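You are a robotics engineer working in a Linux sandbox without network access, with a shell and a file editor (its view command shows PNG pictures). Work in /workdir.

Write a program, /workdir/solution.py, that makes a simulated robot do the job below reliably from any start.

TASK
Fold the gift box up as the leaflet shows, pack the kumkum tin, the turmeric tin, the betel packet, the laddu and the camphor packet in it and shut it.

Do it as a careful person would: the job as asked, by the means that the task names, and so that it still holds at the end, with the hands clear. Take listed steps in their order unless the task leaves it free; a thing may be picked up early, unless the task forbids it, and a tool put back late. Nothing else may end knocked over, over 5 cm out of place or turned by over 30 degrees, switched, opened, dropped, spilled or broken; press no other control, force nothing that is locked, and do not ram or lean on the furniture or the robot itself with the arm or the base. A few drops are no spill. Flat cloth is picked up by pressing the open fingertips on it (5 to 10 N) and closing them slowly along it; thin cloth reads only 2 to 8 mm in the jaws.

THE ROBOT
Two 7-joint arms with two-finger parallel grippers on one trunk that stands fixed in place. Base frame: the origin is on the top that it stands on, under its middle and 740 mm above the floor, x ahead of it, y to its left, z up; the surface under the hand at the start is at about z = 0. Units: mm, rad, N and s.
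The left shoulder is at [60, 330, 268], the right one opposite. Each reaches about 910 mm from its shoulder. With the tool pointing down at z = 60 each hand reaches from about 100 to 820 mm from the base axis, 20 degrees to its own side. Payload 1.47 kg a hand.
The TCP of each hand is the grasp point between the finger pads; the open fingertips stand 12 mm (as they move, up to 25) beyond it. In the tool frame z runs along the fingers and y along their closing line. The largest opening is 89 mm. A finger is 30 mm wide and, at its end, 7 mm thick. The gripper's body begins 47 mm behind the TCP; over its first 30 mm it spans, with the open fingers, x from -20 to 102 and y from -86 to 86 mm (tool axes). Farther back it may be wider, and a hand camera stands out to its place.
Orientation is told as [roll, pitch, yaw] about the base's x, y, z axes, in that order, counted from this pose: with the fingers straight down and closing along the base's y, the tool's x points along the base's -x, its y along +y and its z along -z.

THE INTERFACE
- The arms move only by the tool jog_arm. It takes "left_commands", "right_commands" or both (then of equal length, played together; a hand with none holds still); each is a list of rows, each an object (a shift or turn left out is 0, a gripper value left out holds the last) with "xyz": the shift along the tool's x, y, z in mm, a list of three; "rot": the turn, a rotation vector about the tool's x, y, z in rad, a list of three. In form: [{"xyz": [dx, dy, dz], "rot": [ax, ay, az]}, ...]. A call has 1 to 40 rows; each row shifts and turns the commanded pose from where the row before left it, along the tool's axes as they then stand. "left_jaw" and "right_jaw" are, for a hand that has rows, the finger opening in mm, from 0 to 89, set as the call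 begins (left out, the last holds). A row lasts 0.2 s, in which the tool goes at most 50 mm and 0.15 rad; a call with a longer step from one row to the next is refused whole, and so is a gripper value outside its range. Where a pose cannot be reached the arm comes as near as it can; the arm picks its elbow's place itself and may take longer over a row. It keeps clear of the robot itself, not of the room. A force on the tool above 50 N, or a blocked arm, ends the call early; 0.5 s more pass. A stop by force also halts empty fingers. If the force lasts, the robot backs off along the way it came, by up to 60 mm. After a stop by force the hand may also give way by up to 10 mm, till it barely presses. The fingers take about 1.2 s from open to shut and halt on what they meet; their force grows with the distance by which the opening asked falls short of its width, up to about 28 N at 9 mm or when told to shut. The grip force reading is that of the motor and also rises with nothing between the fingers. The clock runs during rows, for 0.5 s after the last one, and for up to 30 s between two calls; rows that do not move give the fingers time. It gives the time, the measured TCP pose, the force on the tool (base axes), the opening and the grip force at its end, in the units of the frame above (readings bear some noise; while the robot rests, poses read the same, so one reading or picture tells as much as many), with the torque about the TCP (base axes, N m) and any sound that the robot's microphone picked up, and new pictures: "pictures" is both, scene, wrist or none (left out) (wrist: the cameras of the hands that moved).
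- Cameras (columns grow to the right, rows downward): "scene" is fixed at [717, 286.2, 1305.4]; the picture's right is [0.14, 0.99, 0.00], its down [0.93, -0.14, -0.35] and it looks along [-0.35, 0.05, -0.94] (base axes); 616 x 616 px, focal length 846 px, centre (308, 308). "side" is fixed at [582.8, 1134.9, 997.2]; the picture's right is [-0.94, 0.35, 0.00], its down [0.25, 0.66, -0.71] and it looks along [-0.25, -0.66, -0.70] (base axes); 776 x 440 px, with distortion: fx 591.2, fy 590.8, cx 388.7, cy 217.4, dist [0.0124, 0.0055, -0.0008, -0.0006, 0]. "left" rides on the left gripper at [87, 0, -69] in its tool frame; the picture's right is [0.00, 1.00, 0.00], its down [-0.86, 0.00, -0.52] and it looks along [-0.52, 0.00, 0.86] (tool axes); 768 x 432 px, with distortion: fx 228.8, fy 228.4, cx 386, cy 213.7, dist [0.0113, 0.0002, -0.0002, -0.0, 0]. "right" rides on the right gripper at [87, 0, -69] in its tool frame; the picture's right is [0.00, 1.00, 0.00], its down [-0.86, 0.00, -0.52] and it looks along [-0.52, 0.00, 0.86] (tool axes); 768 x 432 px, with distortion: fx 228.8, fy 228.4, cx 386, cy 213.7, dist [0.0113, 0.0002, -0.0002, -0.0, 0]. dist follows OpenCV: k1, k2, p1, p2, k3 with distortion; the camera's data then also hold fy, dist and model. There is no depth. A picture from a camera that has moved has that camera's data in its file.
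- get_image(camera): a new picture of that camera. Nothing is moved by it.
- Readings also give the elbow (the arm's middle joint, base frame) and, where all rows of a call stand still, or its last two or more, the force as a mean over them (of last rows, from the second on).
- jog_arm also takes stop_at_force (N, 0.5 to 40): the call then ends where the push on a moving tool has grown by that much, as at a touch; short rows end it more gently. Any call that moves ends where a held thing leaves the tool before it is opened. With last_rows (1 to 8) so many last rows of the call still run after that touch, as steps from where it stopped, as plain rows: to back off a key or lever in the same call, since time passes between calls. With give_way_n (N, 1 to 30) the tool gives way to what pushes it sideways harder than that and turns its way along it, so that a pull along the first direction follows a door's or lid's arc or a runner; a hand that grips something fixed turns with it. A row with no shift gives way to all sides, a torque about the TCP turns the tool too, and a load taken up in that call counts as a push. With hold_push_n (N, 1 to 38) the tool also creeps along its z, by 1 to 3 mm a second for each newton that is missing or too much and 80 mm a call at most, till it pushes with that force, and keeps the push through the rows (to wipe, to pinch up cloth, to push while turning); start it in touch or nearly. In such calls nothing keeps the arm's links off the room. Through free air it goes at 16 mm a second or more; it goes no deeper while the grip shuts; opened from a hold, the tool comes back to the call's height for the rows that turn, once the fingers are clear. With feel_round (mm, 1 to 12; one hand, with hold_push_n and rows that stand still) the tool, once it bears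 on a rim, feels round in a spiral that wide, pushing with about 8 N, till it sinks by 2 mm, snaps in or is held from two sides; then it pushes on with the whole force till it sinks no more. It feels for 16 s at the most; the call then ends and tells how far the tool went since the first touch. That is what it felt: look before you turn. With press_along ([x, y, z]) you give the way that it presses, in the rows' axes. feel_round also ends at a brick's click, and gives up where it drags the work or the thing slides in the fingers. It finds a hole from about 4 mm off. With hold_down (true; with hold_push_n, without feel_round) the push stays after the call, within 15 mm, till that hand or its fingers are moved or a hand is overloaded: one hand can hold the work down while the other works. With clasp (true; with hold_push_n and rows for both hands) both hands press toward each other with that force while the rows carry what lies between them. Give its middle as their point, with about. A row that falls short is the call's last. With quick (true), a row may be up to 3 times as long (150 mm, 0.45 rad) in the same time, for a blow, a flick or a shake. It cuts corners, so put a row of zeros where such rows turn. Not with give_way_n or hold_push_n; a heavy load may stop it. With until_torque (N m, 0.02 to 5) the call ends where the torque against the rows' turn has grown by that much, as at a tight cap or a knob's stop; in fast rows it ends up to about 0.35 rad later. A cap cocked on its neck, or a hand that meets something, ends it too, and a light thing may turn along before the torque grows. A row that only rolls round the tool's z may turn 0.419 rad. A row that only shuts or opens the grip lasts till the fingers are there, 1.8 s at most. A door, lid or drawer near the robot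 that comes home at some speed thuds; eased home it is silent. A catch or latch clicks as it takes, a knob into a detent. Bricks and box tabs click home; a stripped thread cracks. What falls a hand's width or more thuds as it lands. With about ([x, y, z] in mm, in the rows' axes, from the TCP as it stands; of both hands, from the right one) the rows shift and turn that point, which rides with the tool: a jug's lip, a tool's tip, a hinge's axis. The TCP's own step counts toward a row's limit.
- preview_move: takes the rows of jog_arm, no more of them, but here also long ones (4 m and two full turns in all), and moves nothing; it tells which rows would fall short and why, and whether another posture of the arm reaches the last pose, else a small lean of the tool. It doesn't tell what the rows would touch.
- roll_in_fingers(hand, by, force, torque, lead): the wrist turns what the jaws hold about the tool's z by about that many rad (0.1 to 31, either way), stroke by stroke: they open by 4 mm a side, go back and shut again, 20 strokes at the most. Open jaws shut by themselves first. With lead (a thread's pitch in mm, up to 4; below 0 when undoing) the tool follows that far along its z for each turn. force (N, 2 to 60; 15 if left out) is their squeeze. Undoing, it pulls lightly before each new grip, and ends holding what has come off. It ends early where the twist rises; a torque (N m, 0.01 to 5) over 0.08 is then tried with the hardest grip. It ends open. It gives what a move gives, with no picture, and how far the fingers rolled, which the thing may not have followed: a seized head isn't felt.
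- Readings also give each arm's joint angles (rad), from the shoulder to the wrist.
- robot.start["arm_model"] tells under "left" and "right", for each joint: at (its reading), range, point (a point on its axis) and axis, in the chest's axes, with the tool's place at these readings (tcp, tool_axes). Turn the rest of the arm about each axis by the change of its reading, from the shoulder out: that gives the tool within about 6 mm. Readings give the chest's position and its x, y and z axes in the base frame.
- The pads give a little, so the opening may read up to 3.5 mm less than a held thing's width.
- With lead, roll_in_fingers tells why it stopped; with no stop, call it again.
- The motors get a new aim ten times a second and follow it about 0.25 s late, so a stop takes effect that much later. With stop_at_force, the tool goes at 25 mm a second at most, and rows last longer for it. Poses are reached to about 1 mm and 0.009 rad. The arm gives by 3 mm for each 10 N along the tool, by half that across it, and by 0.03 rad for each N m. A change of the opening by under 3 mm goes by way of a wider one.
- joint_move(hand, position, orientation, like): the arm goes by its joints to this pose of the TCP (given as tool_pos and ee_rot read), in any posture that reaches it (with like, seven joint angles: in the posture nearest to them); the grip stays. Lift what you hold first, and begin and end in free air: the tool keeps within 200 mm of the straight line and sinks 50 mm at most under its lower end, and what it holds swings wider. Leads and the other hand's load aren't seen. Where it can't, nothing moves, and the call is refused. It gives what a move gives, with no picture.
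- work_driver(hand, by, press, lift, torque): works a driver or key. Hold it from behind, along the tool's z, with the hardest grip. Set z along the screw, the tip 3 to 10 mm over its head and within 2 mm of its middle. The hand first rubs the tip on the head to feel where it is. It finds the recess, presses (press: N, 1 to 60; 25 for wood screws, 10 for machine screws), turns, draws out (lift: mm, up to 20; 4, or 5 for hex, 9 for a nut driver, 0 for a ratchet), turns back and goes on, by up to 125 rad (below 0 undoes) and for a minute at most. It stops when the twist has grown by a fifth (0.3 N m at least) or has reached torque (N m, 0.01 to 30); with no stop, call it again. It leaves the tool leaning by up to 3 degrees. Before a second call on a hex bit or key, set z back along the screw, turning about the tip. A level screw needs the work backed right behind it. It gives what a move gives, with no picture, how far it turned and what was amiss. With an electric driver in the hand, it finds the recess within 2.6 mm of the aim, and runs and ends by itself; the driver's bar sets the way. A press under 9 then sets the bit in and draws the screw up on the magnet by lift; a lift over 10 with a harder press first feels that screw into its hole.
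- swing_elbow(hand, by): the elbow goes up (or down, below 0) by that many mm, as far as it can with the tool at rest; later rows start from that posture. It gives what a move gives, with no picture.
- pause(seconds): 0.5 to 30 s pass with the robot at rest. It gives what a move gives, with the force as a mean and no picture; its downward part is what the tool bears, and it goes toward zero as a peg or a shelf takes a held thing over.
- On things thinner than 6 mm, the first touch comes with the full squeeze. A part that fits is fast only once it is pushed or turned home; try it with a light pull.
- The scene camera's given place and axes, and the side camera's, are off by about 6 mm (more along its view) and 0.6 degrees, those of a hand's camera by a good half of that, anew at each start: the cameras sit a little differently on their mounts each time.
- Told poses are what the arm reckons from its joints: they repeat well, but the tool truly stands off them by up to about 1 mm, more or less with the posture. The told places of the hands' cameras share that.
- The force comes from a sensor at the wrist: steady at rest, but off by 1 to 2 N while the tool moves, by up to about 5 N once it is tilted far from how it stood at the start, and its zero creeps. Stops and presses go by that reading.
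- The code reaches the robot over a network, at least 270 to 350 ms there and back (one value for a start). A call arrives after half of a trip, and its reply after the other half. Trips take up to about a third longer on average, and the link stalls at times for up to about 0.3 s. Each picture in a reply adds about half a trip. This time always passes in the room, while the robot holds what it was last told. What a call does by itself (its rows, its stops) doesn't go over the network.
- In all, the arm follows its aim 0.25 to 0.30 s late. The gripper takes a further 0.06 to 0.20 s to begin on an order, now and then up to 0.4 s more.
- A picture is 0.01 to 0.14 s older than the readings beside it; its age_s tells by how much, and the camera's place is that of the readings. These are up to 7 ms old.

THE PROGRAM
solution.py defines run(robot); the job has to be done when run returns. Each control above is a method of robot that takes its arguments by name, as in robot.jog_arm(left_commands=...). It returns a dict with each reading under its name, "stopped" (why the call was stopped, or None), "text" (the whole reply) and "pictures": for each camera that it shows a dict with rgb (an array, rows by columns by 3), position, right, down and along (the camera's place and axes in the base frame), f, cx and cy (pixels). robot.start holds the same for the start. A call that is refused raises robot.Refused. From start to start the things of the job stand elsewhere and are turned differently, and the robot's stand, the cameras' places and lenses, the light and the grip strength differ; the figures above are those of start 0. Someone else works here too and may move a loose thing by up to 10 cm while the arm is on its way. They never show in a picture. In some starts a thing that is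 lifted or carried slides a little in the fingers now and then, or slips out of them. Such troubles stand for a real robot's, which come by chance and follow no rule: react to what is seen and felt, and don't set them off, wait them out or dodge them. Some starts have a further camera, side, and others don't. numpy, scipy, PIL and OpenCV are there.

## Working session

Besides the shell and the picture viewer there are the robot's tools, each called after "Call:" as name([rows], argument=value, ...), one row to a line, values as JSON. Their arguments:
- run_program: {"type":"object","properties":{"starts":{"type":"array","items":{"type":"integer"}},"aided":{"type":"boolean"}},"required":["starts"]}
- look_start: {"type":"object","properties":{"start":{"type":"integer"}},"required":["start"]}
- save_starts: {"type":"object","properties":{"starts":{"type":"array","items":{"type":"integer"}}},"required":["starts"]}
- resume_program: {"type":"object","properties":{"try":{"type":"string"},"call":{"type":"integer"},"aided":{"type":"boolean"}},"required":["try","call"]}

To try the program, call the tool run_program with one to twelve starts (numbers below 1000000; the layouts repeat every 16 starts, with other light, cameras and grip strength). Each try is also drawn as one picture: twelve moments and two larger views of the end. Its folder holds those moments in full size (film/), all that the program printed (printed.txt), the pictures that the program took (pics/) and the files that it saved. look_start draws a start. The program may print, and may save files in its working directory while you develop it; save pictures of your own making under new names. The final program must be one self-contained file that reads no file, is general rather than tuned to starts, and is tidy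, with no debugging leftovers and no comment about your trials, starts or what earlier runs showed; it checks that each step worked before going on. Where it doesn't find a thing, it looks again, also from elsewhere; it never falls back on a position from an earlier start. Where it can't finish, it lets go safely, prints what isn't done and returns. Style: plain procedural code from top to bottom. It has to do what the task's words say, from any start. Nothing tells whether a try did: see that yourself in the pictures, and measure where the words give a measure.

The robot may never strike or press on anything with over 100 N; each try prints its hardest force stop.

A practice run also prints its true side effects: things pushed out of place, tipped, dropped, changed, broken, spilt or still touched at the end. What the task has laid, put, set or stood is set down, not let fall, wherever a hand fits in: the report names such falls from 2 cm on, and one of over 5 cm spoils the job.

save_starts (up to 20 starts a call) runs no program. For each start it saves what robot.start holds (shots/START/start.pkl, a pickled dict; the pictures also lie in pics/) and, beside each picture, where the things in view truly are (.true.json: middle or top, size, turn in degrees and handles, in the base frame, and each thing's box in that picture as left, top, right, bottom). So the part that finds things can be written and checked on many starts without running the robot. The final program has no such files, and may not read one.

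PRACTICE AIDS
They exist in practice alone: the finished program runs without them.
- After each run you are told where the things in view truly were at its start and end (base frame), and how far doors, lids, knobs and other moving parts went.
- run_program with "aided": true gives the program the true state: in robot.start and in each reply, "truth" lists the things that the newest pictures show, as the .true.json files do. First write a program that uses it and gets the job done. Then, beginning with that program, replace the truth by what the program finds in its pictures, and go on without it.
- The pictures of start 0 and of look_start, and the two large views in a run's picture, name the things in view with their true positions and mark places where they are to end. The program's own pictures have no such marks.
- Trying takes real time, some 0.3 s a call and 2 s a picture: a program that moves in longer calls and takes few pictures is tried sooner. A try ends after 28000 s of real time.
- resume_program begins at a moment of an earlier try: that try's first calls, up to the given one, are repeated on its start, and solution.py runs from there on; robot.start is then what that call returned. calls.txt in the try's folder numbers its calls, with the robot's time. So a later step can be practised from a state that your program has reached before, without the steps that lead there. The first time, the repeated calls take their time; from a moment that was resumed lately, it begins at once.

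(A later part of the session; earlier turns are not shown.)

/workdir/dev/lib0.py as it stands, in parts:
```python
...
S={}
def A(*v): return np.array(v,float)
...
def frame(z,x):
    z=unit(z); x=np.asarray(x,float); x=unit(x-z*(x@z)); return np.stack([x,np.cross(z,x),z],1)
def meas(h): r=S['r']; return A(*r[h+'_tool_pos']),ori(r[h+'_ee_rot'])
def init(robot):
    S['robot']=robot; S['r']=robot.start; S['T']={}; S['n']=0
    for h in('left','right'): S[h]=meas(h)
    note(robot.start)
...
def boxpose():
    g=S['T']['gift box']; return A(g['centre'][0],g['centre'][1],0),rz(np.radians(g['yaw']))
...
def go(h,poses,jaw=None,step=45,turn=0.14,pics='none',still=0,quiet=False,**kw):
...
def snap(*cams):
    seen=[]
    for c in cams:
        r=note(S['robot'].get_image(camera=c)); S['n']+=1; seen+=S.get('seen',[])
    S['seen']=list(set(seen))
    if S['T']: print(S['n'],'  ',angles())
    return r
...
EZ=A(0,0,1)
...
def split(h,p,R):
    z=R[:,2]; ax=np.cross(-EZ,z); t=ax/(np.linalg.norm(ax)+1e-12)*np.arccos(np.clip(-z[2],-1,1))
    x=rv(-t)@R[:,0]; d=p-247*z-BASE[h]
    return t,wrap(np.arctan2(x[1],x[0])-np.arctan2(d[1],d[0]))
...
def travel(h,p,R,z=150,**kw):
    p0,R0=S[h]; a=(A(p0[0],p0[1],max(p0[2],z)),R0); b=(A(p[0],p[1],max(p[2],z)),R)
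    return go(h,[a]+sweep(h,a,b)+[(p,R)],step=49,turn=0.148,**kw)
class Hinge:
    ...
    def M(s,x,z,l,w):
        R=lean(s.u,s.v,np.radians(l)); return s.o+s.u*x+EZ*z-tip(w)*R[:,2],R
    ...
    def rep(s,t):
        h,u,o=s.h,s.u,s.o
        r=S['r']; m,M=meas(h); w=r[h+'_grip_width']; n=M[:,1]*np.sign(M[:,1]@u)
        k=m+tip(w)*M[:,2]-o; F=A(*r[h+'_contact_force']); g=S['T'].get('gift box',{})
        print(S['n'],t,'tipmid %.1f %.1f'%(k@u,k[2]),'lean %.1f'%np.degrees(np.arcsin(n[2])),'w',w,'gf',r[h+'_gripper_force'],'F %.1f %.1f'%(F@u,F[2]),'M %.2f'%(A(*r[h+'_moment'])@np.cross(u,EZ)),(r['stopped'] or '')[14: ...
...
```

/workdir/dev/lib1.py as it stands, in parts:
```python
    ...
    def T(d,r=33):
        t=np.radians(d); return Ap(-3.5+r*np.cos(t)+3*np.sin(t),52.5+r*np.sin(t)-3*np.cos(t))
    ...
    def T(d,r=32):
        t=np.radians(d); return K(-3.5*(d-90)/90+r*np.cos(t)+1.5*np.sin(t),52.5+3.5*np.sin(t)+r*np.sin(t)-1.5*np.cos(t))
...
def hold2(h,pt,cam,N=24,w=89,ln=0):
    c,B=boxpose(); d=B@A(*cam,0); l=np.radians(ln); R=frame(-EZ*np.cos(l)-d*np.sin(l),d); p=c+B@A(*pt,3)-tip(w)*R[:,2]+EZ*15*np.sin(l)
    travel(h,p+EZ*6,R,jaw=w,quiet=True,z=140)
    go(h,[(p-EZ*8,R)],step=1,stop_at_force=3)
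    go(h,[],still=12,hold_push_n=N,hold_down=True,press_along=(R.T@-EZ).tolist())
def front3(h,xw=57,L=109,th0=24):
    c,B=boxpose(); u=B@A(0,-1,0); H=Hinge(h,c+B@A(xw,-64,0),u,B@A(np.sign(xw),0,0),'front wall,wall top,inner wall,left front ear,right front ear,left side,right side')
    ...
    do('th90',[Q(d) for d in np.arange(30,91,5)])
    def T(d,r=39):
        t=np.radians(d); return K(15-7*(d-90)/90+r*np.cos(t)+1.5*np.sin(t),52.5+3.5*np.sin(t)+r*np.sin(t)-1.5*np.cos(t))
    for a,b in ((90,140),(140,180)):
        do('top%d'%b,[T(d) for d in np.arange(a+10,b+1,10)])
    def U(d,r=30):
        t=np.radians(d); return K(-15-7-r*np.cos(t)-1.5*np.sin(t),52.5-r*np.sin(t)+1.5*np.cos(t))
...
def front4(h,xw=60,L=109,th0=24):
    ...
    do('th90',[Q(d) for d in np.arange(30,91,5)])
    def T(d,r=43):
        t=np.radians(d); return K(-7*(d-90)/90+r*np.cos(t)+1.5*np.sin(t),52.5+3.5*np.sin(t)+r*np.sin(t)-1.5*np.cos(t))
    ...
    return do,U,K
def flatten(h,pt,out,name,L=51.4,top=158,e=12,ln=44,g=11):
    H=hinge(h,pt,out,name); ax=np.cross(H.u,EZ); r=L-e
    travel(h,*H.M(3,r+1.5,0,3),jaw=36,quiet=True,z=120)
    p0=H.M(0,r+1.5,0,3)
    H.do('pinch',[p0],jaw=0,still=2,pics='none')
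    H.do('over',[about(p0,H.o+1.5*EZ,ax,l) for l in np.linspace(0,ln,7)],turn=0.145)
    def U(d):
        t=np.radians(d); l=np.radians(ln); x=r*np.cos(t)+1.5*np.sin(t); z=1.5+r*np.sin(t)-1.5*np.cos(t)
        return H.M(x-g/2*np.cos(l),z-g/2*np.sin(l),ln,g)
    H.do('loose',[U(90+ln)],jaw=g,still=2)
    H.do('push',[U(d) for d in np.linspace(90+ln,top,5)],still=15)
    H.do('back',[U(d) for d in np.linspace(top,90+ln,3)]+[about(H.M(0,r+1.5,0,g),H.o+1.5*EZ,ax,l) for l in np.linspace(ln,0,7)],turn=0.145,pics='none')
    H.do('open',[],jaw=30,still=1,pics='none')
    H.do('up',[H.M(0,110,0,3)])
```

Call:
resume_program(try="031_start6", call=70, aided=true)

```text
start 6: the program ran to its end; ended at 285 s after 29 calls; force stops 0; side effects: none; picture: runs/039_start6/film.png
truly, at the start (base frame, mm): gift box middle [587.0, 462.0, 2.0], turned -127.0 degrees; kumkum tin middle [439.0, 122.0, 19.0], turned 19.0 degrees; gift box inside top [588.0, 461.0, 3.0], turned -127.0 degrees; turmeric tin middle [507.0, 169.0, 19.0], turned 23.0 degrees; betel packet middle [360.0, 256.0, 19.0], turned 31.0 degrees; laddu middle [435.0, 211.0, 24.0], turned 27.0 degrees; camphor packet middle [434.0, 302.0, 19.0], turned 35.0 degrees; gift box right front ear middle [439.0, 415.0, 2.0], turned to -0.0 degrees (shut 90.0, open 0.0); gift box inner wall middle [470.0, 551.0, 2.0], turned to -0.0 degrees (shut 90.0, open 0.0); gift box wall top middle [492.0, 534.0, 2.0], turned to -0.0 degrees (shut 90.0, open 0.0); gift box front wall middle [515.0, 516.0, 2.0], turned to -0.0 degrees (shut 90.0, open 0.0); gift box right side middle [510.0, 361.0, 2.0], turned to 0.0 degrees (shut 90.0, open 0.0); gift box left front ear middle [592.0, 618.0, 2.0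], turned to -0.0 degrees (shut 90.0, open 0.0); gift box leaflet middle [459.0, 803.0, 133.0], turned 36.0 degrees; purple felt board middle [435.0, 211.0, 5.0], turned 29.0 degrees; gift box right back ear middle [582.0, 307.0, 2.0], turned to 0.0 degrees (shut 90.0, open 0.0)
truly, at the end (base frame, mm): gift box middle [252.0, -23.0, 2.0], turned 144.0 degrees; kumkum tin middle [439.0, 122.0, 19.0], turned 19.0 degrees; gift box inside top [251.0, -25.0, 3.0], turned 144.0 degrees; turmeric tin middle [507.0, 169.0, 19.0], turned 23.0 degrees; betel packet middle [361.0, 256.0, 19.0], turned 31.0 degrees; laddu middle [435.0, 211.0, 24.0], turned 27.0 degrees; camphor packet middle [434.0, 303.0, 19.0], turned 35.0 degrees; gift box left side middle [337.0, -83.0, 28.0], turned to 85.1 degrees (shut 90.0, open 0.0); gift box left front ear middle [392.0, -13.0, 26.0], turned to -7.4 degrees (shut 90.0, open 0.0); gift box left back ear middle [288.0, -158.0, 28.0], turned to -7.3 degrees (shut 90.0, open 0.0); gift box front wall middle [305.0, 50.0, 2.0], turned to 0.8 degrees (shut 90.0, open 0.0); gift box back wall middle [200.0, -96.0, 2.0], turned to -1.3 degrees (shut 90.0, open 0.0); gift box wall top middle [321.0, 73.0, 2.0], turned to 0.8 degrees (shut 90.0, open 0.0); gift box inner wall middle [338.0, 96.0, 3.0], turned to 0.9 degrees (shut 90.0, open 0.0); gift box left lid wing middle [243.0, -235.0, 5.0], turned to 0.8 degrees (shut 90.0, open 0.0); gift box right side middle [168.0, 37.0, 28.0], turned to 85.3 degrees (shut 90.0, open 0.0)
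truly, parts that move: gift box right front ear turns from 90 (shut) to 0 (open) degrees: -0 at the start, -19.5 to -0 on the way, -7.8 at the end; gift box inner wall turns from 90 (shut) to 0 (open) degrees: -0 at the start, -0 to 1.7 on the way, 0.9 at the end; gift box wall top turns from 90 (shut) to 0 (open) degrees: -0 at the start, -0 to 1.9 on the way, 0.8 at the end; gift box front wall turns from 90 (shut) to 0 (open) degrees: -0 at the start, -0 to 3 on the way, 0.8 at the end; gift box right side turns from 90 (shut) to 0 (open) degrees: 0 at the start, 0 to 144.8 on the way, 85.3 at the end; gift box left front ear turns from 90 (shut) to 0 (open) degrees: -0 at the start, -11.9 to -0 on the way, -7.4 at the end; gift box right back ear turns from 90 (shut) to 0 (open) degrees: 0 at the start, -19.8 to 0 on the way, -8 at the end; gift box back wall turns from 90 (shut) to 0 (open) degrees: -0 at the start, -1.3 to 0.2 on the way, -1.3 at the end
lw=0 rs=84 wt=2
3 pinch tipmid 0.2 29.9 lean -0.1 w 2.7 gf 25.4 F 0.1 -0.3 M -0.04  [256.0, -18.0, 3.0] 1 [89.8, -4.1, -3.8] []
4 over tipmid -23.8 19.3 lean 55.4 w 4.3 gf 25.5 F -1.1 6.2 M -0.36  [258.0, -20.0, 2.0] 0 [141.7, -8.0, -7.8] []
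5 back tipmid -0.2 30.0 lean 0.1 w 2.7 gf 24.7 F -0.5 -0.2 M 0.04  [256.0, -19.0, 3.0] 0 [90.5, -7.7, -7.9] []
6 open 10 tipmid -0.2 30.1 lean 0.1 w 35.9 gf 0.0 F 0.0 -0.2 M -0.01  [256.0, -19.0, 3.0] 1 [86.4, -7.7, -7.9] []
7 pinch tipmid -0.3 29.9 lean 0.1 w 2.7 gf 24.5 F -0.2 -0.1 M 0.03  [256.0, -19.0, 3.0] 1 [90.1, -7.7, -7.9] []
8 over tipmid -23.7 18.4 lean 55.6 w 3.5 gf 24.9 F -2.0 3.7 M -0.31  [258.0, -21.0, 2.0] 0 [143.0, -11.5, -11.6] []
9 back tipmid -0.1 30.4 lean 0.1 w 3.1 gf 24.7 F -0.5 -0.1 M 0.07  [255.0, -21.0, 3.0] 0 [89.9, -7.8, -8.0] []
10 open 28 tipmid 0.3 30.7 lean 0.1 w 35.9 gf 0.1 F -0.4 -0.1 M 0.07  [255.0, -20.0, 2.0] 0 [86.4, -7.8, -8.0] []
11 up tipmid 0.0 110.0 lean 0.1 w 35.9 gf 0.1 F -0.3 -0.2 M 0.04  [255.0, -20.0, 2.0] 0 [86.4, -7.8, -8.0] []
13 pinch tipmid 0.4 29.7 lean 0.0 w 2.7 gf 24.9 F 0.2 0.2 M -0.09  [255.0, -21.0, 2.0] 0 [89.9, -7.3, -7.2] []
14 over tipmid -22.9 19.1 lean 55.5 w 3.5 gf 25.1 F -0.1 6.7 M -0.46  [254.0, -20.0, 2.0] 0 [143.1, -11.9, -11.9] []
15 back tipmid 0.3 30.4 lean 0.0 w 2.7 gf 24.9 F 0.1 -0.1 M -0.09  [254.0, -22.0, 2.0] 1 [90.0, -7.4, -7.3] []
16 open 0 tipmid 0.4 30.4 lean 0.1 w 35.9 gf 0.0 F 0.4 0.0 M -0.07  [254.0, -22.0, 2.0] 0 [84.8, -7.4, -7.3] []
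17 pinch tipmid 0.3 30.1 lean 0.0 w 2.7 gf 25.4 F 0.5 0.0 M -0.11  [254.0, -22.0, 2.0] 0 [89.8, -7.4, -7.3] []
18 over tipmid -23.6 19.4 lean 55.5 w 3.5 gf 24.9 F -0.7 6.3 M -0.45  [254.0, -20.0, 2.0] 0 [142.8, -11.1, -11.1] []
19 back tipmid -0.2 30.9 lean 0.0 w 2.7 gf 24.8 F 0.5 1.3 M -0.10  [253.0, -23.0, 2.0] 0 [90.0, -7.4, -7.3] []
20 open 0 tipmid -0.0 30.9 lean 0.0 w 35.9 gf 0.0 F 0.6 0.0 M -0.10  [253.0, -22.0, 2.0] 0 [85.0, -7.4, -7.3] []
21 pinch tipmid -0.1 30.6 lean -0.1 w 2.7 gf 24.9 F 0.3 0.0 M -0.07  [253.0, -22.0, 2.0] 0 [89.8, -7.4, -7.3] []
22 over tipmid -24.2 19.5 lean 55.3 w 3.5 gf 24.5 F -1.1 6.3 M -0.46  [253.0, -20.0, 2.0] 0 [142.7, -11.0, -11.0] []
23 back tipmid -0.1 30.8 lean 0.1 w 2.7 gf 25.3 F 0.1 0.4 M -0.10  [252.0, -24.0, 2.0] 0 [90.1, -7.4, -7.3] []
24 open 0 tipmid -0.2 31.1 lean -0.3 w 35.9 gf 0.1 F 0.4 -0.4 M -0.07  [252.0, -23.0, 2.0] 0 [85.1, -7.4, -7.3] []
25 up tipmid -0.1 111.1 lean -0.2 w 35.9 gf 0.1 F 0.3 0.1 M -0.06  [252.0, -23.0, 2.0] 0 [85.1, -7.4, -7.3] []
```

```bash
cd /workdir; python3 - <<'E'
s=open('dev/lib1.py').read()
a=s.index("    def T(d,r=43):"); b=s.index("def flatten")
s=s[:a]+"""    def T(d,r=39):
        t=np.radians(d); return K(-7*(d-90)/90+r*np.cos(t)+1.5*np.sin(t),52.5+3.5*np.sin(t)+r*np.sin(t)-1.5*np.cos(t))
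    do('top170',[T(d) for d in np.arange(100,171,10)])
    return do,K
"""+s[b:]
open('dev/lib1.py','w').write(s)
E
cat > dev/e30.py <<'E'
def run(robot):
    init(robot); snap('right')
    do,K=front4('left',60)
    for x,z,l in ((-27,54,0),(-24,46,0),(-22,36,3),(-20,27,6),(-17,21,9),(-12,22,12),(-7,23,12),(-2,23,12),(3,23,12)):
        do('%d,%d'%(x,z),[K(x,z,l,-1)],step=6)
    do('off',[K(-35,30),K(-40,110)],step=20)
    print(S['r']['right_contact_force'])
    snap('scene','right')
E
cat dev/lib0.py dev/lib1.py dev/e30.py > solution.py
```

```text
(no output)
```

Call:
resume_program(try="037_start6", call=123, aided=true)

```text
start 6: the program ran to its end; ended at 346 s after 17 calls; force stops 0; side effects: gift box is still touched; picture: runs/040_start6/film.png
truly, at the start (base frame, mm): gift box middle [587.0, 462.0, 2.0], turned -127.0 degrees; kumkum tin middle [439.0, 122.0, 19.0], turned 19.0 degrees; gift box inside top [588.0, 461.0, 3.0], turned -127.0 degrees; turmeric tin middle [507.0, 169.0, 19.0], turned 23.0 degrees; betel packet middle [360.0, 256.0, 19.0], turned 31.0 degrees; laddu middle [435.0, 211.0, 24.0], turned 27.0 degrees; camphor packet middle [434.0, 302.0, 19.0], turned 35.0 degrees; gift box right front ear middle [439.0, 415.0, 2.0], turned to -0.0 degrees (shut 90.0, open 0.0); gift box inner wall middle [470.0, 551.0, 2.0], turned to -0.0 degrees (shut 90.0, open 0.0); gift box wall top middle [492.0, 534.0, 2.0], turned to -0.0 degrees (shut 90.0, open 0.0); gift box front wall middle [515.0, 516.0, 2.0], turned to -0.0 degrees (shut 90.0, open 0.0); gift box right side middle [510.0, 361.0, 2.0], turned to 0.0 degrees (shut 90.0, open 0.0); gift box left front ear middle [592.0, 618.0, 2.0], turned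 to -0.0 degrees (shut 90.0, open 0.0); gift box leaflet middle [459.0, 803.0, 133.0], turned 36.0 degrees; purple felt board middle [435.0, 211.0, 5.0], turned 29.0 degrees; gift box right back ear middle [582.0, 307.0, 2.0], turned to 0.0 degrees (shut 90.0, open 0.0)
truly, at the end (base frame, mm): gift box middle [307.0, -81.0, 1.0], turned 163.0 degrees; kumkum tin middle [442.0, 126.0, 19.0], turned 20.0 degrees; gift box inside top [306.0, -83.0, 3.0], turned 163.0 degrees; turmeric tin middle [509.0, 174.0, 19.0], turned 24.0 degrees; betel packet middle [361.0, 259.0, 19.0], turned 32.0 degrees; laddu middle [437.0, 215.0, 24.0], turned 28.0 degrees; camphor packet middle [434.0, 306.0, 19.0], turned 36.0 degrees; gift box left back ear middle [360.0, -166.0, 29.0], turned to 79.9 degrees (shut 90.0, open 0.0); gift box back wall middle [281.0, -167.0, 1.0], turned to 0.1 degrees (shut 90.0, open 0.0); gift box left side middle [406.0, -111.0, 27.0], turned to 84.9 degrees (shut 90.0, open 0.0); gift box left front ear middle [396.0, -43.0, 30.0], turned to 86.2 degrees (shut 90.0, open 0.0); gift box inner wall middle [328.0, -9.0, 64.0], turned to 32.2 degrees (shut 90.0, open 0.0); gift box right front ear middle [253.0, 1.0, 30.0], turned to 85.3 degrees (shut 90.0, open 0.0); gift box right back ear middle [216.0, -120.0, 29.0], turned to 84.7 degrees (shut 90.0, open 0.0); gift box right side middle [207.0, -52.0, 27.0], turned to 84.7 degrees (shut 90.0, open 0.0); gift box front wall middle [330.0, -4.0, 21.0], turned to 50.3 degrees (shut 90.0, open 0.0)
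truly, parts that move: gift box right front ear turns from 90 (shut) to 0 (open) degrees: -0 at the start, -0 to 103.7 on the way, 85.3 at the end; gift box inner wall turns from 90 (shut) to 0 (open) degrees: -0 at the start, -0 to 62.2 on the way, 32.2 at the end; gift box wall top turns from 90 (shut) to 0 (open) degrees: -0 at the start, -0 to 97.7 on the way, 97.1 at the end; gift box front wall turns from 90 (shut) to 0 (open) degrees: -0 at the start, -0 to 91.9 on the way, 50.3 at the end; gift box right side turns from 90 (shut) to 0 (open) degrees: 0 at the start, 0 to 90.2 on the way, 84.7 at the end; gift box left front ear turns from 90 (shut) to 0 (open) degrees: -0 at the start, -0 to 107.2 on the way, 86.2 at the end; gift box right back ear turns from 90 (shut) to 0 (open) degrees: 0 at the start, 0 to 84.8 on the way, 84.7 at the end; gift box left side turns from 90 (shut) to 0 (open) degrees: 84.9 at the start, 83.8 to 90.2 on the way, 84.9 at the end
1    box [302.0, -89.0, 1.0] yaw 165.0 tilt 0 | bw=0 fw=24 lbe=80 lfe=86 ls=85 l=4 rbe=85 rfe=84 rs=84
3 at tip 114.4 22.2 err [0. 0. 0.] F 0.6 0.1  9 (left hand): the force on the tool changed  [303.0, -88.0, 1.0] 165.0 [23.9, 1.3, 0.8, 85.6, 83.6, 84.8, 84.4] []
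4 th90 tip 8.3 97.9 err [ 0.2 -0.4 -0.7] F 1.5 -0.4  [303.0, -88.0, 1.0] 165.0 [88.8, 5.8, 5.1, 89.4, 89.4, 84.3, 84.4] []
5 top170 tip -36.1 63.4 err [0.9 0.9 2. ] F 5.6 5.9  [303.0, -88.0, 1.0] 165.0 [91.9, 60.8, 16.3, 107.2, 103.7, 83.8, 83.0] []
6 -27,54 tip -36.9 57.7 err [-0.  -2.9  3.6] F -1.2 4.8  [303.0, -88.0, 1.0] 165.0 [91.1, 62.7, 25.2, 102.2, 102.3, 84.5, 84.5] []
7 -24,46 tip -34.5 48.9 err [-0.1 -3.5  2.8] F -1.1 5.2  [303.0, -88.0, 1.0] 165.0 [88.2, 80.5, 24.2, 93.5, 93.2, 88.1, 88.0] []
8 -22,36 tip -31.6 38.4 err [ 0.  -2.6  2.7] F -1.3 6.5  [303.0, -87.0, 1.0] 165.0 [87.9, 97.1, 26.2, 93.5, 90.0, 90.0, 90.1] []
9 -20,27 tip -30.5 29.9 err [ 0.  -3.5  3.6] F -1.7 6.6  [303.0, -87.0, 1.0] 165.0 [88.3, 97.5, 40.3, 93.5, 89.9, 90.2, 90.2] []
10 -17,21 tip -29.1 24.9 err [-0.  -5.3  4.9] F -3.6 7.5  [303.0, -87.0, 1.0] 165.0 [88.5, 97.7, 48.8, 93.5, 89.5, 90.2, 90.2] []
11 -12,22 tip -25.9 23.7 err [-0.2 -6.9  3.1] F -7.6 2.5  [303.0, -86.0, 1.0] 165.0 [88.6, 97.4, 53.1, 93.5, 89.5, 90.2, 90.2] []
12 -7,23 tip -21.2 23.6 err [-0.1 -7.2  2. ] F -9.4 -0.5  [304.0, -84.0, 1.0] 165.0 [88.7, 97.5, 59.2, 93.5, 89.5, 90.2, 90.2] []
13 -2,23 tip -18.0 24.1 err [-0.5 -8.9  2.6] F -12.5 -0.8  [305.0, -83.0, 1.0] 164.0 [88.8, 97.3, 61.9, 93.5, 89.5, 90.2, 90.2] []
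14 3,23 tip -14.6 25.1 err [ -0.2 -10.5   3.6] F -14.4 -0.4  [306.0, -81.0, 1.0] 163.0 [88.8, 97.1, 62.2, 93.5, 89.5, 90.2, 90.2] []
15 off tip -33.7 110.4 err [ 0.2 -0.9  0.3] F 0.2 0.1  [307.0, -81.0, 1.0] 163.0 [50.3, 97.1, 32.2, 86.2, 85.3, 84.9, 84.7] []
[-3.0, 5.8, 27.3]
17    box [307.0, -81.0, 1.0] yaw 163.0 tilt 0 | bw=0 fw=50 iw=32 lbe=80 lfe=86 ls=85 rbe=85 rfe=85 rs=85
```

```bash
cd /workdir; tail -18 runs/040_start6/calls.txt | tr '\n' ';'; cat > dev/e31.py <<'E'
def run(robot):
    init(robot); snap('left','right')
    c,B=boxpose(); u=B@A(0,-1,0)
    H=Hinge('right',c+B@A(-55,-64,0),u,B@A(-1,0,0),'front wall,wall top,inner wall,left front ear,right front ear,left side,right side')
    p,R=S['right']
    go('right',[(p+EZ*75,R),(p+EZ*75+B@A(-20,0,0),R)],jaw=60)
    travel('right',*H.M(-19,9,0,60),z=100); H.rep('at')
    H.do('w40',[H.M(-16,8,0,40)],jaw=40,still=2)
    p,R=S['left']
    go('left',[(p-u*12+EZ*10,R),(p-u*12+EZ*120,R),(p+B@A(100,0,0)+EZ*160,R)])
    H.do('shut',[H.M(-16,7,0,12)],jaw=0,still=6)
    print(S['r']['text'])
    H.do('open',[],jaw=30,still=2)
    H.do('up',[H.M(-16,110,0,30)])
    snap('scene')
E
cat dev/lib0.py dev/lib1.py dev/e31.py > solution.py
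```

```text
123 312.4 s jog_arm;124 312.7 s get_image;125 321.1 s jog_arm;126 323.9 s jog_arm;127 327.4 s jog_arm;128 330.0 s jog_arm;129 331.4 s jog_arm;130 332.8 s jog_arm;131 334.4 s jog_arm;132 335.8 s jog_arm;133 337.2 s jog_arm;134 338.4 s jog_arm;135 339.6 s jog_arm;136 340.8 s jog_arm;137 342.1 s jog_arm;138 344.5 s jog_arm;139 345.1 s get_image;140 345.6 s get_image;
```

Call:
resume_program(try="040_start6", call=133, aided=true)

```text
start 6: the program ran to its end; ended at 358 s after 10 calls; force stops 0; side effects: gift box front is still touched; gift box inner is still touched; picture: runs/041_start6/film.png
truly, at the start (base frame, mm): gift box middle [587.0, 462.0, 2.0], turned -127.0 degrees; kumkum tin middle [439.0, 122.0, 19.0], turned 19.0 degrees; gift box inside top [588.0, 461.0, 3.0], turned -127.0 degrees; turmeric tin middle [507.0, 169.0, 19.0], turned 23.0 degrees; betel packet middle [360.0, 256.0, 19.0], turned 31.0 degrees; laddu middle [435.0, 211.0, 24.0], turned 27.0 degrees; camphor packet middle [434.0, 302.0, 19.0], turned 35.0 degrees; gift box right front ear middle [439.0, 415.0, 2.0], turned to -0.0 degrees (shut 90.0, open 0.0); gift box inner wall middle [470.0, 551.0, 2.0], turned to -0.0 degrees (shut 90.0, open 0.0); gift box wall top middle [492.0, 534.0, 2.0], turned to -0.0 degrees (shut 90.0, open 0.0); gift box front wall middle [515.0, 516.0, 2.0], turned to -0.0 degrees (shut 90.0, open 0.0); gift box right side middle [510.0, 361.0, 2.0], turned to 0.0 degrees (shut 90.0, open 0.0); gift box left front ear middle [592.0, 618.0, 2.0], turned to -0.0 degrees (shut 90.0, open 0.0); gift box leaflet middle [459.0, 803.0, 133.0], turned 36.0 degrees; purple felt board middle [435.0, 211.0, 5.0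], turned 29.0 degrees; gift box right back ear middle [582.0, 307.0, 2.0], turned to 0.0 degrees (shut 90.0, open 0.0)
truly, at the end (base frame, mm): gift box middle [303.0, -91.0, 92.0], turned 164.0 degrees; kumkum tin middle [442.0, 126.0, 19.0], turned 20.0 degrees; turmeric tin middle [509.0, 174.0, 19.0], turned 24.0 degrees; betel packet middle [361.0, 259.0, 19.0], turned 32.0 degrees; laddu middle [437.0, 215.0, 24.0], turned 28.0 degrees; camphor packet middle [434.0, 306.0, 19.0], turned 36.0 degrees; gift box left front ear middle [387.0, -53.0, 124.0], turned to 89.5 degrees (shut 90.0, open 0.0); gift box inner wall middle [313.0, -46.0, 123.0], turned to 67.7 degrees (shut 90.0, open 0.0); gift box front wall middle [318.0, -30.0, 121.0], turned to 88.4 degrees (shut 90.0, open 0.0); gift box wall top middle [316.0, -34.0, 147.0], turned to 87.9 degrees (shut 90.0, open 0.0); gift box left side middle [399.0, -119.0, 121.0], turned to 89.8 degrees (shut 90.0, open 0.0); gift box right side middle [203.0, -65.0, 113.0], turned to 89.8 degrees (shut 90.0, open 0.0); gift box left back ear middle [354.0, -175.0, 116.0], turned to 79.9 degrees (shut 90.0, open 0.0); gift box right front ear middle [248.0, -14.0, 118.0], turned to 89.5 degrees (shut 90.0, open 0.0); gift box back wall middle [279.0, -177.0, 85.0], turned to -0.9 degrees (shut 90.0, open 0.0); gift box right back ear middle [214.0, -134.0, 110.0], turned to 84.3 degrees (shut 90.0, open 0.0)
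truly, parts that move: gift box right front ear turns from 90 (shut) to 0 (open) degrees: -0 at the start, -0 to 103.7 on the way, 89.5 at the end; gift box inner wall turns from 90 (shut) to 0 (open) degrees: -0 at the start, -0 to 68.5 on the way, 67.7 at the end; gift box wall top turns from 90 (shut) to 0 (open) degrees: -0 at the start, -0 to 97.7 on the way, 87.9 at the end; gift box front wall turns from 90 (shut) to 0 (open) degrees: -0 at the start, -0 to 91.9 on the way, 88.4 at the end; gift box right side turns from 90 (shut) to 0 (open) degrees: 0 at the start, 0 to 90.2 on the way, 89.8 at the end; gift box left front ear turns from 90 (shut) to 0 (open) degrees: -0 at the start, -0 to 107.2 on the way, 89.5 at the end; gift box right back ear turns from 90 (shut) to 0 (open) degrees: 0 at the start, 0 to 84.8 on the way, 84.3 at the end; gift box left side turns from 90 (shut) to 0 (open) degrees: 84.9 at the start, 83.8 to 90.2 on the way, 89.8 at the end
2    box [303.0, -87.0, 1.0] yaw 165.0 tilt 0 | bw=0 fw=88 iw=49 lbe=80 ls=90 rbe=85 rfe=90 rs=90 wt=98
3 right t 339.8 err [ -2.9  -2.4 -10.8] rerr 0.009 pos [ 345.4 -138.6   90.2] F [0.6, 0.6, -0.4] w 59.7 stop  []
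4 right t 345.4 err [-2.  -1.9 -7.3] rerr 0.012 pos [365.8 -59.7  22.7] F [0.0, -3.0, 12.0] w 61.2 stop  []
4 at tipmid -21.6 2.0 lean -0.6 w 61.2 gf 3.8 F -2.9 12.0 M -0.48  [298.0, -76.0, 2.0] 0 [88.0, 95.4, 39.1, 89.5, 89.5, 89.9, 89.9] []
5 w40 tipmid -18.2 2.2 lean -1.1 w 49.1 gf 21.7 F -1.7 12.3 M -0.57  [299.0, -72.0, 2.0] 0 [88.1, 93.6, 46.4, 89.5, 89.5, 89.8, 89.8] []
6 left t 349.6 err [ 1.5  4.9 -4.7] rerr 0.008 pos [158.3 -13.  204.3] F [0.2, 0.3, 0.0] w 0.0 stop  []
7 shut tipmid -16.1 2.2 lean -0.9 w 42.9 gf 21.8 F 4.0 11.0 M -0.77  [298.0, -74.0, 2.0] 0 [88.6, 96.0, 52.4, 89.8, 89.8, 89.9, 89.9] []
time_s: 351.9
left_tool_pos: [158.8, -13.2, 204.2]
left_ee_rot: [0.16, -0.002, -0.256]
left_contact_force: [-0.1, 0.2, -0.2]
left_mean force: [0.11, 0.21, -0.16]
left_moment: [-0.04, 0.01, 0.0]
left_grip_width: 0.0
left_gripper_force: 22.8
left_joint angles: [0.824, -0.272, 0.482, 2.342, 0.044, 1.18, -2.138]
left_elbow: [19.1, 339.1, 563.0]
right_tool_pos: [366.3, -54.0, 25.9]
right_ee_rot: [0.015, 0.005, 2.873]
right_contact_force: [-0.4, 4.3, 11.0]
right_mean force: [-0.4, 3.47, 11.39]
right_moment: [-0.69, 0.41, -0.33]
right_grip_width: 42.9
right_gripper_force: 21.8
right_joint angles: [2.599, -0.703, -1.894, 2.372, -1.016, 0.824, 1.721]
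right_elbow: [259.2, -391.9, 481.1]
right joints allow a turn about the tool's z of: [1.571, -4.887]
chest position: [0.0, 0.0, 267.9]
chest axes: [[1.0, 0.0, 0.0001], [0.0, 1.0, 0.0], [-0.0001, 0.0, 1.0]]
8 open tipmid -14.7 2.7 lean -1.4 w 30.4 gf 1.7 F -0.5 1.2 M -0.07  [302.0, -87.0, 2.0] 0 [88.4, 87.9, 68.5, 89.5, 89.5, 89.8, 89.8] []
9 up tipmid -18.5 98.5 lean 0.1 w 31.2 gf 2.9 F 0.3 -0.5 M 0.03  [303.0, -91.0, 92.0] 4 [88.4, 87.9, 67.7, 89.5, 89.5, 89.8, 89.8] []
10    box [302.0, -91.0, 92.0] yaw 164.0 tilt 4 | bw=-1 fw=88 iw=68 lbe=80 lfe=90 ls=90 rbe=84 rfe=90 rs=90 wt=88
```

```bash
cd /workdir; python3 - <<'E'
s=open('dev/e31.py').read()
s=s.replace("""    travel('right',*H.M(-19,9,0,60),z=100)""","""    S['right']=meas('right')
    travel('right',*H.M(-19,8,0,60),z=100)""")
s=s.replace("[H.M(-16,8,0,40)]","[H.M(-16,7,0,40)]")
open('dev/e31.py','w').write(s)
E
cat dev/lib0.py dev/lib1.py dev/e31.py > solution.py
```

```text
(no output)
```

Call:
resume_program(try="040_start6", call=133, aided=true)

```text
start 6: the program ran to its end; ended at 361 s after 10 calls; force stops 1, the hardest at 50 N; side effects: none; picture: runs/042_start6/film.png
truly, at the start (base frame, mm): gift box middle [587.0, 462.0, 2.0], turned -127.0 degrees; kumkum tin middle [439.0, 122.0, 19.0], turned 19.0 degrees; gift box inside top [588.0, 461.0, 3.0], turned -127.0 degrees; turmeric tin middle [507.0, 169.0, 19.0], turned 23.0 degrees; betel packet middle [360.0, 256.0, 19.0], turned 31.0 degrees; laddu middle [435.0, 211.0, 24.0], turned 27.0 degrees; camphor packet middle [434.0, 302.0, 19.0], turned 35.0 degrees; gift box right front ear middle [439.0, 415.0, 2.0], turned to -0.0 degrees (shut 90.0, open 0.0); gift box inner wall middle [470.0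, 551.0, 2.0], turned to -0.0 degrees (shut 90.0, open 0.0); gift box wall top middle [492.0, 534.0, 2.0], turned to -0.0 degrees (shut 90.0, open 0.0); gift box front wall middle [515.0, 516.0, 2.0], turned to -0.0 degrees (shut 90.0, open 0.0); gift box right side middle [510.0, 361.0, 2.0], turned to 0.0 degrees (shut 90.0, open 0.0); gift box left front ear middle [592.0, 618.0, 2.0], turned to -0.0 degrees (shut 90.0, open 0.0); gift box leaflet middle [459.0, 803.0, 133.0], turned 36.0 degrees; purple felt board middle [435.0, 211.0, 5.0], turned 29.0 degrees; gift box right back ear middle [582.0, 307.0, 2.0], turned to 0.0 degrees (shut 90.0, open 0.0)
truly, at the end (base frame, mm): gift box middle [301.0, -74.0, 2.0], turned 163.0 degrees; kumkum tin middle [442.0, 126.0, 19.0], turned 20.0 degrees; gift box inside top [301.0, -76.0, 3.0], turned 163.0 degrees; turmeric tin middle [509.0, 174.0, 19.0], turned 24.0 degrees; betel packet middle [361.0, 259.0, 19.0], turned 32.0 degrees; laddu middle [437.0, 215.0, 24.0], turned 28.0 degrees; camphor packet middle [434.0, 306.0, 19.0], turned 36.0 degrees; gift box inner wall middle [323.0, -4.0, 63.0], turned to 36.5 degrees (shut 90.0, open 0.0); gift box left front ear middle [391.0, -36.0, 30.0], turned to 86.3 degrees (shut 90.0, open 0.0); gift box wall top middle [329.0, 16.0, 45.0], turned to 56.2 degrees (shut 90.0, open 0.0); gift box left side middle [401.0, -104.0, 27.0], turned to 84.9 degrees (shut 90.0, open 0.0); gift box front wall middle [325.0, 2.0, 22.0], turned to 51.6 degrees (shut 90.0, open 0.0); gift box left back ear middle [354.0, -162.0, 30.0], turned to 73.9 degrees (shut 90.0, open 0.0); gift box right front ear middle [248.0, 8.0, 30.0], turned to 85.4 degrees (shut 90.0, open 0.0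); gift box right side middle [202.0, -44.0, 27.0], turned to 84.8 degrees (shut 90.0, open 0.0); gift box back wall middle [275.0, -160.0, 2.0], turned to -0.4 degrees (shut 90.0, open 0.0)
truly, parts that move: gift box right front ear turns from 90 (shut) to 0 (open) degrees: -0 at the start, -0 to 90.1 on the way, 85.4 at the end; gift box inner wall turns from 90 (shut) to 0 (open) degrees: -0 at the start, -0 to 65.3 on the way, 36.5 at the end; gift box wall top turns from 90 (shut) to 0 (open) degrees: -0 at the start, -0 to 97.7 on the way, 56.2 at the end; gift box front wall turns from 90 (shut) to 0 (open) degrees: -0 at the start, -0 to 90.5 on the way, 51.6 at the end; gift box right side turns from 90 (shut) to 0 (open) degrees: 0 at the start, 0 to 90.2 on the way, 84.8 at the end; gift box left front ear turns from 90 (shut) to 0 (open) degrees: -0 at the start, -0 to 90.4 on the way, 86.3 at the end; gift box right back ear turns from 90 (shut) to 0 (open) degrees: 0 at the start, 0 to 84.7 on the way, 84.6 at the end; gift box left back ear turns from 90 (shut) to 0 (open) degrees: 79.9 at the start, 73.9 to 79.9 on the way, 73.9 at the end
2    box [303.0, -87.0, 1.0] yaw 165.0 tilt 0 | bw=0 fw=88 iw=49 lbe=80 ls=90 rbe=85 rfe=90 rs=90 wt=98
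3 right t 339.8 err [ -3.   -2.4 -10.6] rerr 0.008 pos [ 345.3 -138.6   90.4] F [0.9, 0.7, -0.2] w 59.7 stop  []
4 right t 345.3 err [ 0.4  2.3 45.9] rerr 0.005 pos [368.2 -55.5  74.9] F [0.6, 0.2, 0.7] w 59.7 stop stopped in row 17 (right hand): the force on the t []
4 at tipmid -16.7 53.8 lean -0.0 w 59.7 gf 0.6 F 0.3 0.7 M -0.03  17 (right hand): the force on the tool passed [306.0, -70.0, 2.0] 0 [88.1, 96.0, 38.6, None, 89.5, 90.0, 90.0] []
5 w40 tipmid -15.9 12.8 lean -1.4 w 51.9 gf 17.2 F 1.4 11.2 M -0.85  [299.0, -89.0, 2.0] 0 [90.5, 96.4, 61.1, 90.4, 90.1, 90.1, 90.0] []
6 left t 349.4 err [ 0.4  3.3 -4.5] rerr 0.009 pos [157.2 -14.6 204.5] F [0.0, 0.5, -0.3] w 0.0 stop  []
7 shut tipmid -16.1 12.7 lean -1.4 w 51.5 gf 16.7 F 1.7 8.8 M -0.78  [298.0, -90.0, 2.0] 0 [90.5, 95.0, 62.9, 90.4, 90.1, 90.0, 90.0] []
time_s: 351.6
left_tool_pos: [157.9, -14.3, 204.4]
left_ee_rot: [0.161, -0.002, -0.256]
left_contact_force: [0.0, 0.3, -0.3]
left_mean force: [0.07, 0.39, -0.18]
left_moment: [-0.05, 0.01, 0.0]
left_grip_width: 0.0
left_gripper_force: 22.5
left_joint angles: [0.824, -0.269, 0.483, 2.339, 0.042, 1.18, -2.133]
left_elbow: [19.9, 338.1, 563.0]
right_tool_pos: [369.1, -54.5, 35.2]
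right_ee_rot: [0.025, 0.011, 2.876]
right_contact_force: [0.6, 1.6, 8.8]
right_mean force: [0.74, 1.72, 8.69]
right_moment: [-0.8, 0.02, -0.15]
right_grip_width: 51.5
right_gripper_force: 16.7
right_joint angles: [2.66, -0.548, -1.958, 2.382, -0.841, 0.742, 1.607]
right_elbow: [233.0, -365.1, 508.0]
right joints allow a turn about the tool's z of: [1.745, -4.887]
chest position: [0.0, 0.0, 267.9]
chest axes: [[1.0, 0.0, 0.0001], [0.0, 1.0, 0.0], [-0.0001, 0.0, 1.0]]
stops so far: 1, the hardest at 50 N
8 open tipmid -17.5 14.9 lean -3.3 w 47.6 gf 12.0 F -0.1 3.7 M -0.51  [298.0, -93.0, 6.0] 3 [90.5, 93.2, 65.3, 90.4, 90.1, 89.9, 89.9] []
9 up tipmid -15.8 109.0 lean -0.0 w 29.2 gf 0.2 F 0.4 0.2 M -0.05  3 (right hand): the held thing left the tool; [301.0, -74.0, 2.0] 0 [51.6, 56.2, 36.5, 86.3, 85.4, 84.9, 84.8] []
10    box [301.0, -74.0, 2.0] yaw 163.0 tilt 0 | bw=-0 fw=52 iw=36 lbe=74 lfe=86 ls=85 rfe=85 rs=85 wt=56
```

```bash
cd /workdir; cat >> dev/lib1.py <<'E'
def front5(h,xw=0,L=106.5,th0=24):
    c,B=boxpose(); u=B@A(0,-1,0); o=c+B@A(xw,-64,0); names='front wall,wall top,inner wall,left front ear,right front ear,left side,right side'
    def K(x,z,side=1,l=0):
        l=np.radians(l); R=frame(-EZ*np.cos(l)-u*np.sin(l),u); return o+u*x+EZ*z+side*15*R[:,0]-24.4*R[:,2],R
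    def do(t,poses,**kw):
        kw.setdefault('pics','wrist'); r=go(h,poses,quiet=True,**kw); m,M=meas(h); k=m+24.4*M[:,2]-o; F=A(*r[h+'_contact_force']); g=S['T']['gift box']; a=[S['T'].get('gift box '+q,{}).get('now') if 'gift box '+q in S['seen'] else None for q in names.split(',')]
        print(S['n'],t,'tip %.1f %.1f'%(k@u,k[2]),'err',m-S[h][0],'F %.1f %.1f'%(F@u,F[2]),(r['stopped'] or '')[14:60],g['centre'],g['yaw'],a,[l for l in r['text'].split('\n') if 'sound' in l or 'heard' in l or 'click' in l])
    travel(h,*K(L+12,22),jaw=0,quiet=True,z=140)
    def Q(d):
        t=np.radians(d); return K(L*np.cos(t)+1.5*np.sin(t),1.5+L*np.sin(t)-24+14*(d-24)/66)
    do('at',[Q(th0)],step=2,stop_at_force=2,pics='none')
    do('th90',[Q(d) for d in np.arange(30,91,5)])
    def T(d):
        t=np.radians(d); r=np.interp(d,[90,130,145],[39,45,49]); over=np.interp(d,[145,170],[0,10])
        return K(-7*(d-90)/90+r*np.cos(t)+1.5*np.sin(t)-over,52.5+4.5*np.sin(t)+r*np.sin(t)-1.5*np.cos(t),1,np.interp(d,[120,170],[0,5]))
    do('top140',[T(d) for d in np.arange(100,141,10)])
    do('top170',[T(d) for d in np.arange(150,171,10)])
    return do,K
E
cat > dev/e32.py <<'E'
def run(robot):
    init(robot); snap('right')
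    hold2('right',(0,42),(0,1),w=30,N=28,ln=15)
    do,K=front5('left')
    for x,z,l in ((-31,56,5),(-28,47,4),(-26,39,2),(-20,33,0),(-14,30,0),(-8,29,-2),(-2,29,-3),(2,29,-3),(2,23,-3),(2,17,-3)):
        do('%d,%d'%(x,z),[K(x,z,-1,l)],step=6)
    do('off',[K(-25,25,-1),K(-30,110,-1)],step=20)
    print(S['r']['right_contact_force'])
    snap('scene','right')
E
cat dev/lib0.py dev/lib1.py dev/e32.py > solution.py
```

```text
(no output)
```

Call:
resume_program(try="032_start6", call=119, aided=true)

```text
start 6: the program ran to its end; ended at 345 s after 22 calls; force stops 1, the hardest at 54 N; side effects: none; picture: runs/043_start6/film.png
truly, at the start (base frame, mm): gift box middle [587.0, 462.0, 2.0], turned -127.0 degrees; kumkum tin middle [439.0, 122.0, 19.0], turned 19.0 degrees; gift box inside top [588.0, 461.0, 3.0], turned -127.0 degrees; turmeric tin middle [507.0, 169.0, 19.0], turned 23.0 degrees; betel packet middle [360.0, 256.0, 19.0], turned 31.0 degrees; laddu middle [435.0, 211.0, 24.0], turned 27.0 degrees; camphor packet middle [434.0, 302.0, 19.0], turned 35.0 degrees; gift box right front ear middle [439.0, 415.0, 2.0], turned to -0.0 degrees (shut 90.0, open 0.0); gift box inner wall middle [470.0, 551.0, 2.0], turned to -0.0 degrees (shut 90.0, open 0.0); gift box wall top middle [492.0, 534.0, 2.0], turned to -0.0 degrees (shut 90.0, open 0.0); gift box front wall middle [515.0, 516.0, 2.0], turned to -0.0 degrees (shut 90.0, open 0.0); gift box right side middle [510.0, 361.0, 2.0], turned to 0.0 degrees (shut 90.0, open 0.0); gift box left front ear middle [592.0, 618.0, 2.0], turned to -0.0 degrees (shut 90.0, open 0.0); gift box leaflet middle [459.0, 803.0, 133.0], turned 36.0 degrees; purple felt board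 middle [435.0, 211.0, 5.0], turned 29.0 degrees; gift box right back ear middle [582.0, 307.0, 2.0], turned to 0.0 degrees (shut 90.0, open 0.0)
truly, at the end (base frame, mm): gift box middle [297.0, -106.0, 2.0], turned 165.0 degrees; kumkum tin middle [442.0, 126.0, 19.0], turned 20.0 degrees; gift box inside top [297.0, -108.0, 3.0], turned 165.0 degrees; turmeric tin middle [509.0, 174.0, 19.0], turned 24.0 degrees; betel packet middle [361.0, 259.0, 19.0], turned 32.0 degrees; laddu middle [437.0, 215.0, 24.0], turned 28.0 degrees; camphor packet middle [434.0, 306.0, 19.0], turned 36.0 degrees; gift box back wall middle [274.0, -193.0, 2.0], turned to 0.0 degrees (shut 90.0, open 0.0); gift box front wall middle [320.0, -22.0, 12.0], turned to 23.0 degrees (shut 90.0, open 0.0); gift box right back ear middle [208.0, -148.0, 30.0], turned to 84.7 degrees (shut 90.0, open 0.0); gift box left back ear middle [353.0, -190.0, 30.0], turned to 79.9 degrees (shut 90.0, open 0.0); gift box right front ear middle [241.0, -25.0, 30.0], turned to 83.6 degrees (shut 90.0, open 0.0); gift box wall top middle [327.0, 4.0, 23.0], turned to 1.1 degrees (shut 90.0, open 0.0); gift box left front ear middle [386.0, -65.0, 30.0], turned to 85.5 degrees (shut 90.0, open 0.0); gift box inner wall middle [334.0, 29.0, 35.0], turned to 0.8 degrees (shut 90.0, open 0.0); gift box left side middle [398.0, -133.0, 27.0], turned to 84.7 degrees (shut 90.0, open 0.0)
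truly, parts that move: gift box right front ear turns from 90 (shut) to 0 (open) degrees: -0 at the start, -0 to 83.6 on the way, 83.6 at the end; gift box inner wall turns from 90 (shut) to 0 (open) degrees: -0 at the start, -0 to 0.8 on the way, 0.8 at the end; gift box wall top turns from 90 (shut) to 0 (open) degrees: -0 at the start, -0 to 1.3 on the way, 1.1 at the end; gift box front wall turns from 90 (shut) to 0 (open) degrees: -0 at the start, -0 to 24.2 on the way, 23 at the end; gift box right side turns from 90 (shut) to 0 (open) degrees: 0 at the start, 0 to 84.4 on the way, 84.4 at the end; gift box left front ear turns from 90 (shut) to 0 (open) degrees: -0 at the start, -0 to 85.6 on the way, 85.5 at the end; gift box right back ear turns from 90 (shut) to 0 (open) degrees: 0 at the start, 0 to 84.8 on the way, 84.7 at the end; gift box left side turns from 90 (shut) to 0 (open) degrees: 84.9 at the start, 84.7 to 84.9 on the way, 84.7 at the end
90.0, 2.0] yaw 165.0 tilt 0 | bw=-0 fw=24 iw=1 lbe=80 lfe=86 ls=85 rbe=85 rfe=84 wt=1
3 right t 308.7 err [0.9 0.1 8.2] rerr 0.003 pos [ 289.4 -136.7   31.1] F [-0.1, -0.4, 2.2] w 30.0 stop stopped in row 7 (right hand): the force on the to []
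4 right t 310.4 err [ 0.6  0.3 -0.2] rerr 0.006 pos [ 290.  -136.4   30.9] F [-0.4, -0.3, 5.6] w 30.0 stop stopped in row 3 (right hand): the force on the to []
6 at tip 112.5 21.1 err [-0.6 -0.2  0.3] F 0.1 0.0  [301.0, -90.0, 2.0] 165.0 [23.8, 1.3, 0.8, None, None, 84.9, 84.4] []
7 th90 tip 16.3 98.4 err [-0.5 -0.1  0.4] F 0.1 -0.3  [298.0, -103.0, 2.0] 165.0 [24.2, 1.3, 0.8, None, 83.6, 84.8, 84.4] []
8 top140 tip -24.9 87.2 err [-0.5 -0.3  0.6] F 0.2 0.0  [298.0, -103.0, 2.0] 165.0 [24.2, 1.3, None, 85.6, 83.6, 84.8, 84.4] []
9 top170 tip -50.1 62.9 err [-0.7 -0.7  0.9] F 0.2 -0.1  [298.0, -103.0, 2.0] 165.0 [24.2, 1.3, None, 85.6, 83.6, 84.8, 84.4] []
10 -31,56 tip -46.2 58.3 err [ 0.1 -0.3  1. ] F -0.1 0.2  [298.0, -103.0, 2.0] 165.0 [24.2, 1.3, None, 85.6, 83.6, 84.8, 84.4] []
11 -28,47 tip -43.6 49.4 err [-0.1 -0.5  1.3] F 0.2 1.4  [298.0, -103.0, 2.0] 165.0 [24.2, 1.3, None, 85.6, 83.6, 84.8, 84.4] []
12 -26,39 tip -43.8 48.4 err [ 1.5 -2.4  8.8] F 3.4 17.2  [298.0, -103.0, 2.0] 165.0 [24.2, 1.3, 0.8, 85.6, 83.6, 84.8, None] []
13 -20,33 tip -39.6 48.0 err [ 3.  -4.1 15. ] F 2.6 29.0  [298.0, -103.0, 1.0] 165.0 [24.2, 1.3, 0.8, 85.6, 83.6, 84.8, None] []
14 -14,30 tip -36.0 46.6 err [ 2.7 -6.5 16.6] F -0.6 30.4  [298.0, -103.0, 1.0] 165.0 [24.2, 1.3, 0.8, 85.6, 83.6, 84.8, None] []
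15 -8,29 tip -31.0 47.7 err [ 3.7 -7.8 19.2] F -3.5 33.8  [298.0, -103.0, 1.0] 165.0 [24.2, 1.3, 0.8, 85.6, 83.6, 84.8, None] []
16 -2,29 tip -28.2 47.9 err [  2.9 -10.9  19.7] F -8.0 34.8  [298.0, -103.0, 1.0] 165.0 [24.2, 1.3, 0.8, 85.6, 83.6, 84.8, None] []
17 2,29 tip -26.6 47.7 err [  2.3 -13.5  19.5] F -12.3 32.7  [298.0, -103.0, 1.0] 165.0 [24.2, 1.3, 0.8, 85.6, 83.6, 84.8, None] []
18 2,23 tip -26.6 45.2 err [  2.8 -13.3  23. ] F -11.3 38.4  [298.0, -103.0, 1.0] 165.0 [24.2, 1.3, 0.8, 85.6, 83.6, 84.8, None] []
19 2,17 tip -26.0 37.5 err [  1.1 -12.   21.3] F -7.4 39.8  [299.0, -103.0, 1.0] 165.0 [23.9, 1.2, 0.8, 85.6, 83.6, 84.7, None] []
20 off tip -41.5 51.9 err [0. 0. 0.] F 0.3 -0.3  5 (right hand): the held thing left the tool; [297.0, -106.0, 2.0] 165.0 [23.0, 1.1, 0.8, 85.5, 83.6, 84.7, None] []
[0.7, -0.3, 0.5]
22    box [297.0, -106.0, 2.0] yaw 165.0 tilt 0 | bw=0 fw=23 iw=1 lbe=80 lfe=86 ls=85 rbe=85 rfe=84 wt=1
```

```bash
cd /workdir; python3 - <<'E'
s=open('dev/lib1.py').read()
s=s.replace("""    go(h,[],still=12,hold_push_n=N,hold_down=True,press_along=(R.T@-EZ).tolist())
""","""    for _ in range(3):
        r=go(h,[],still=12,hold_push_n=N,hold_down=True,press_along=(R.T@-EZ).tolist())
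        if not r['stopped']: return
        print(r['stopped'])
    raise SystemExit
""")
open('dev/lib1.py','w').write(s)
E
cat dev/lib0.py dev/lib1.py dev/e32.py > solution.py
```

```text
(no output)
```

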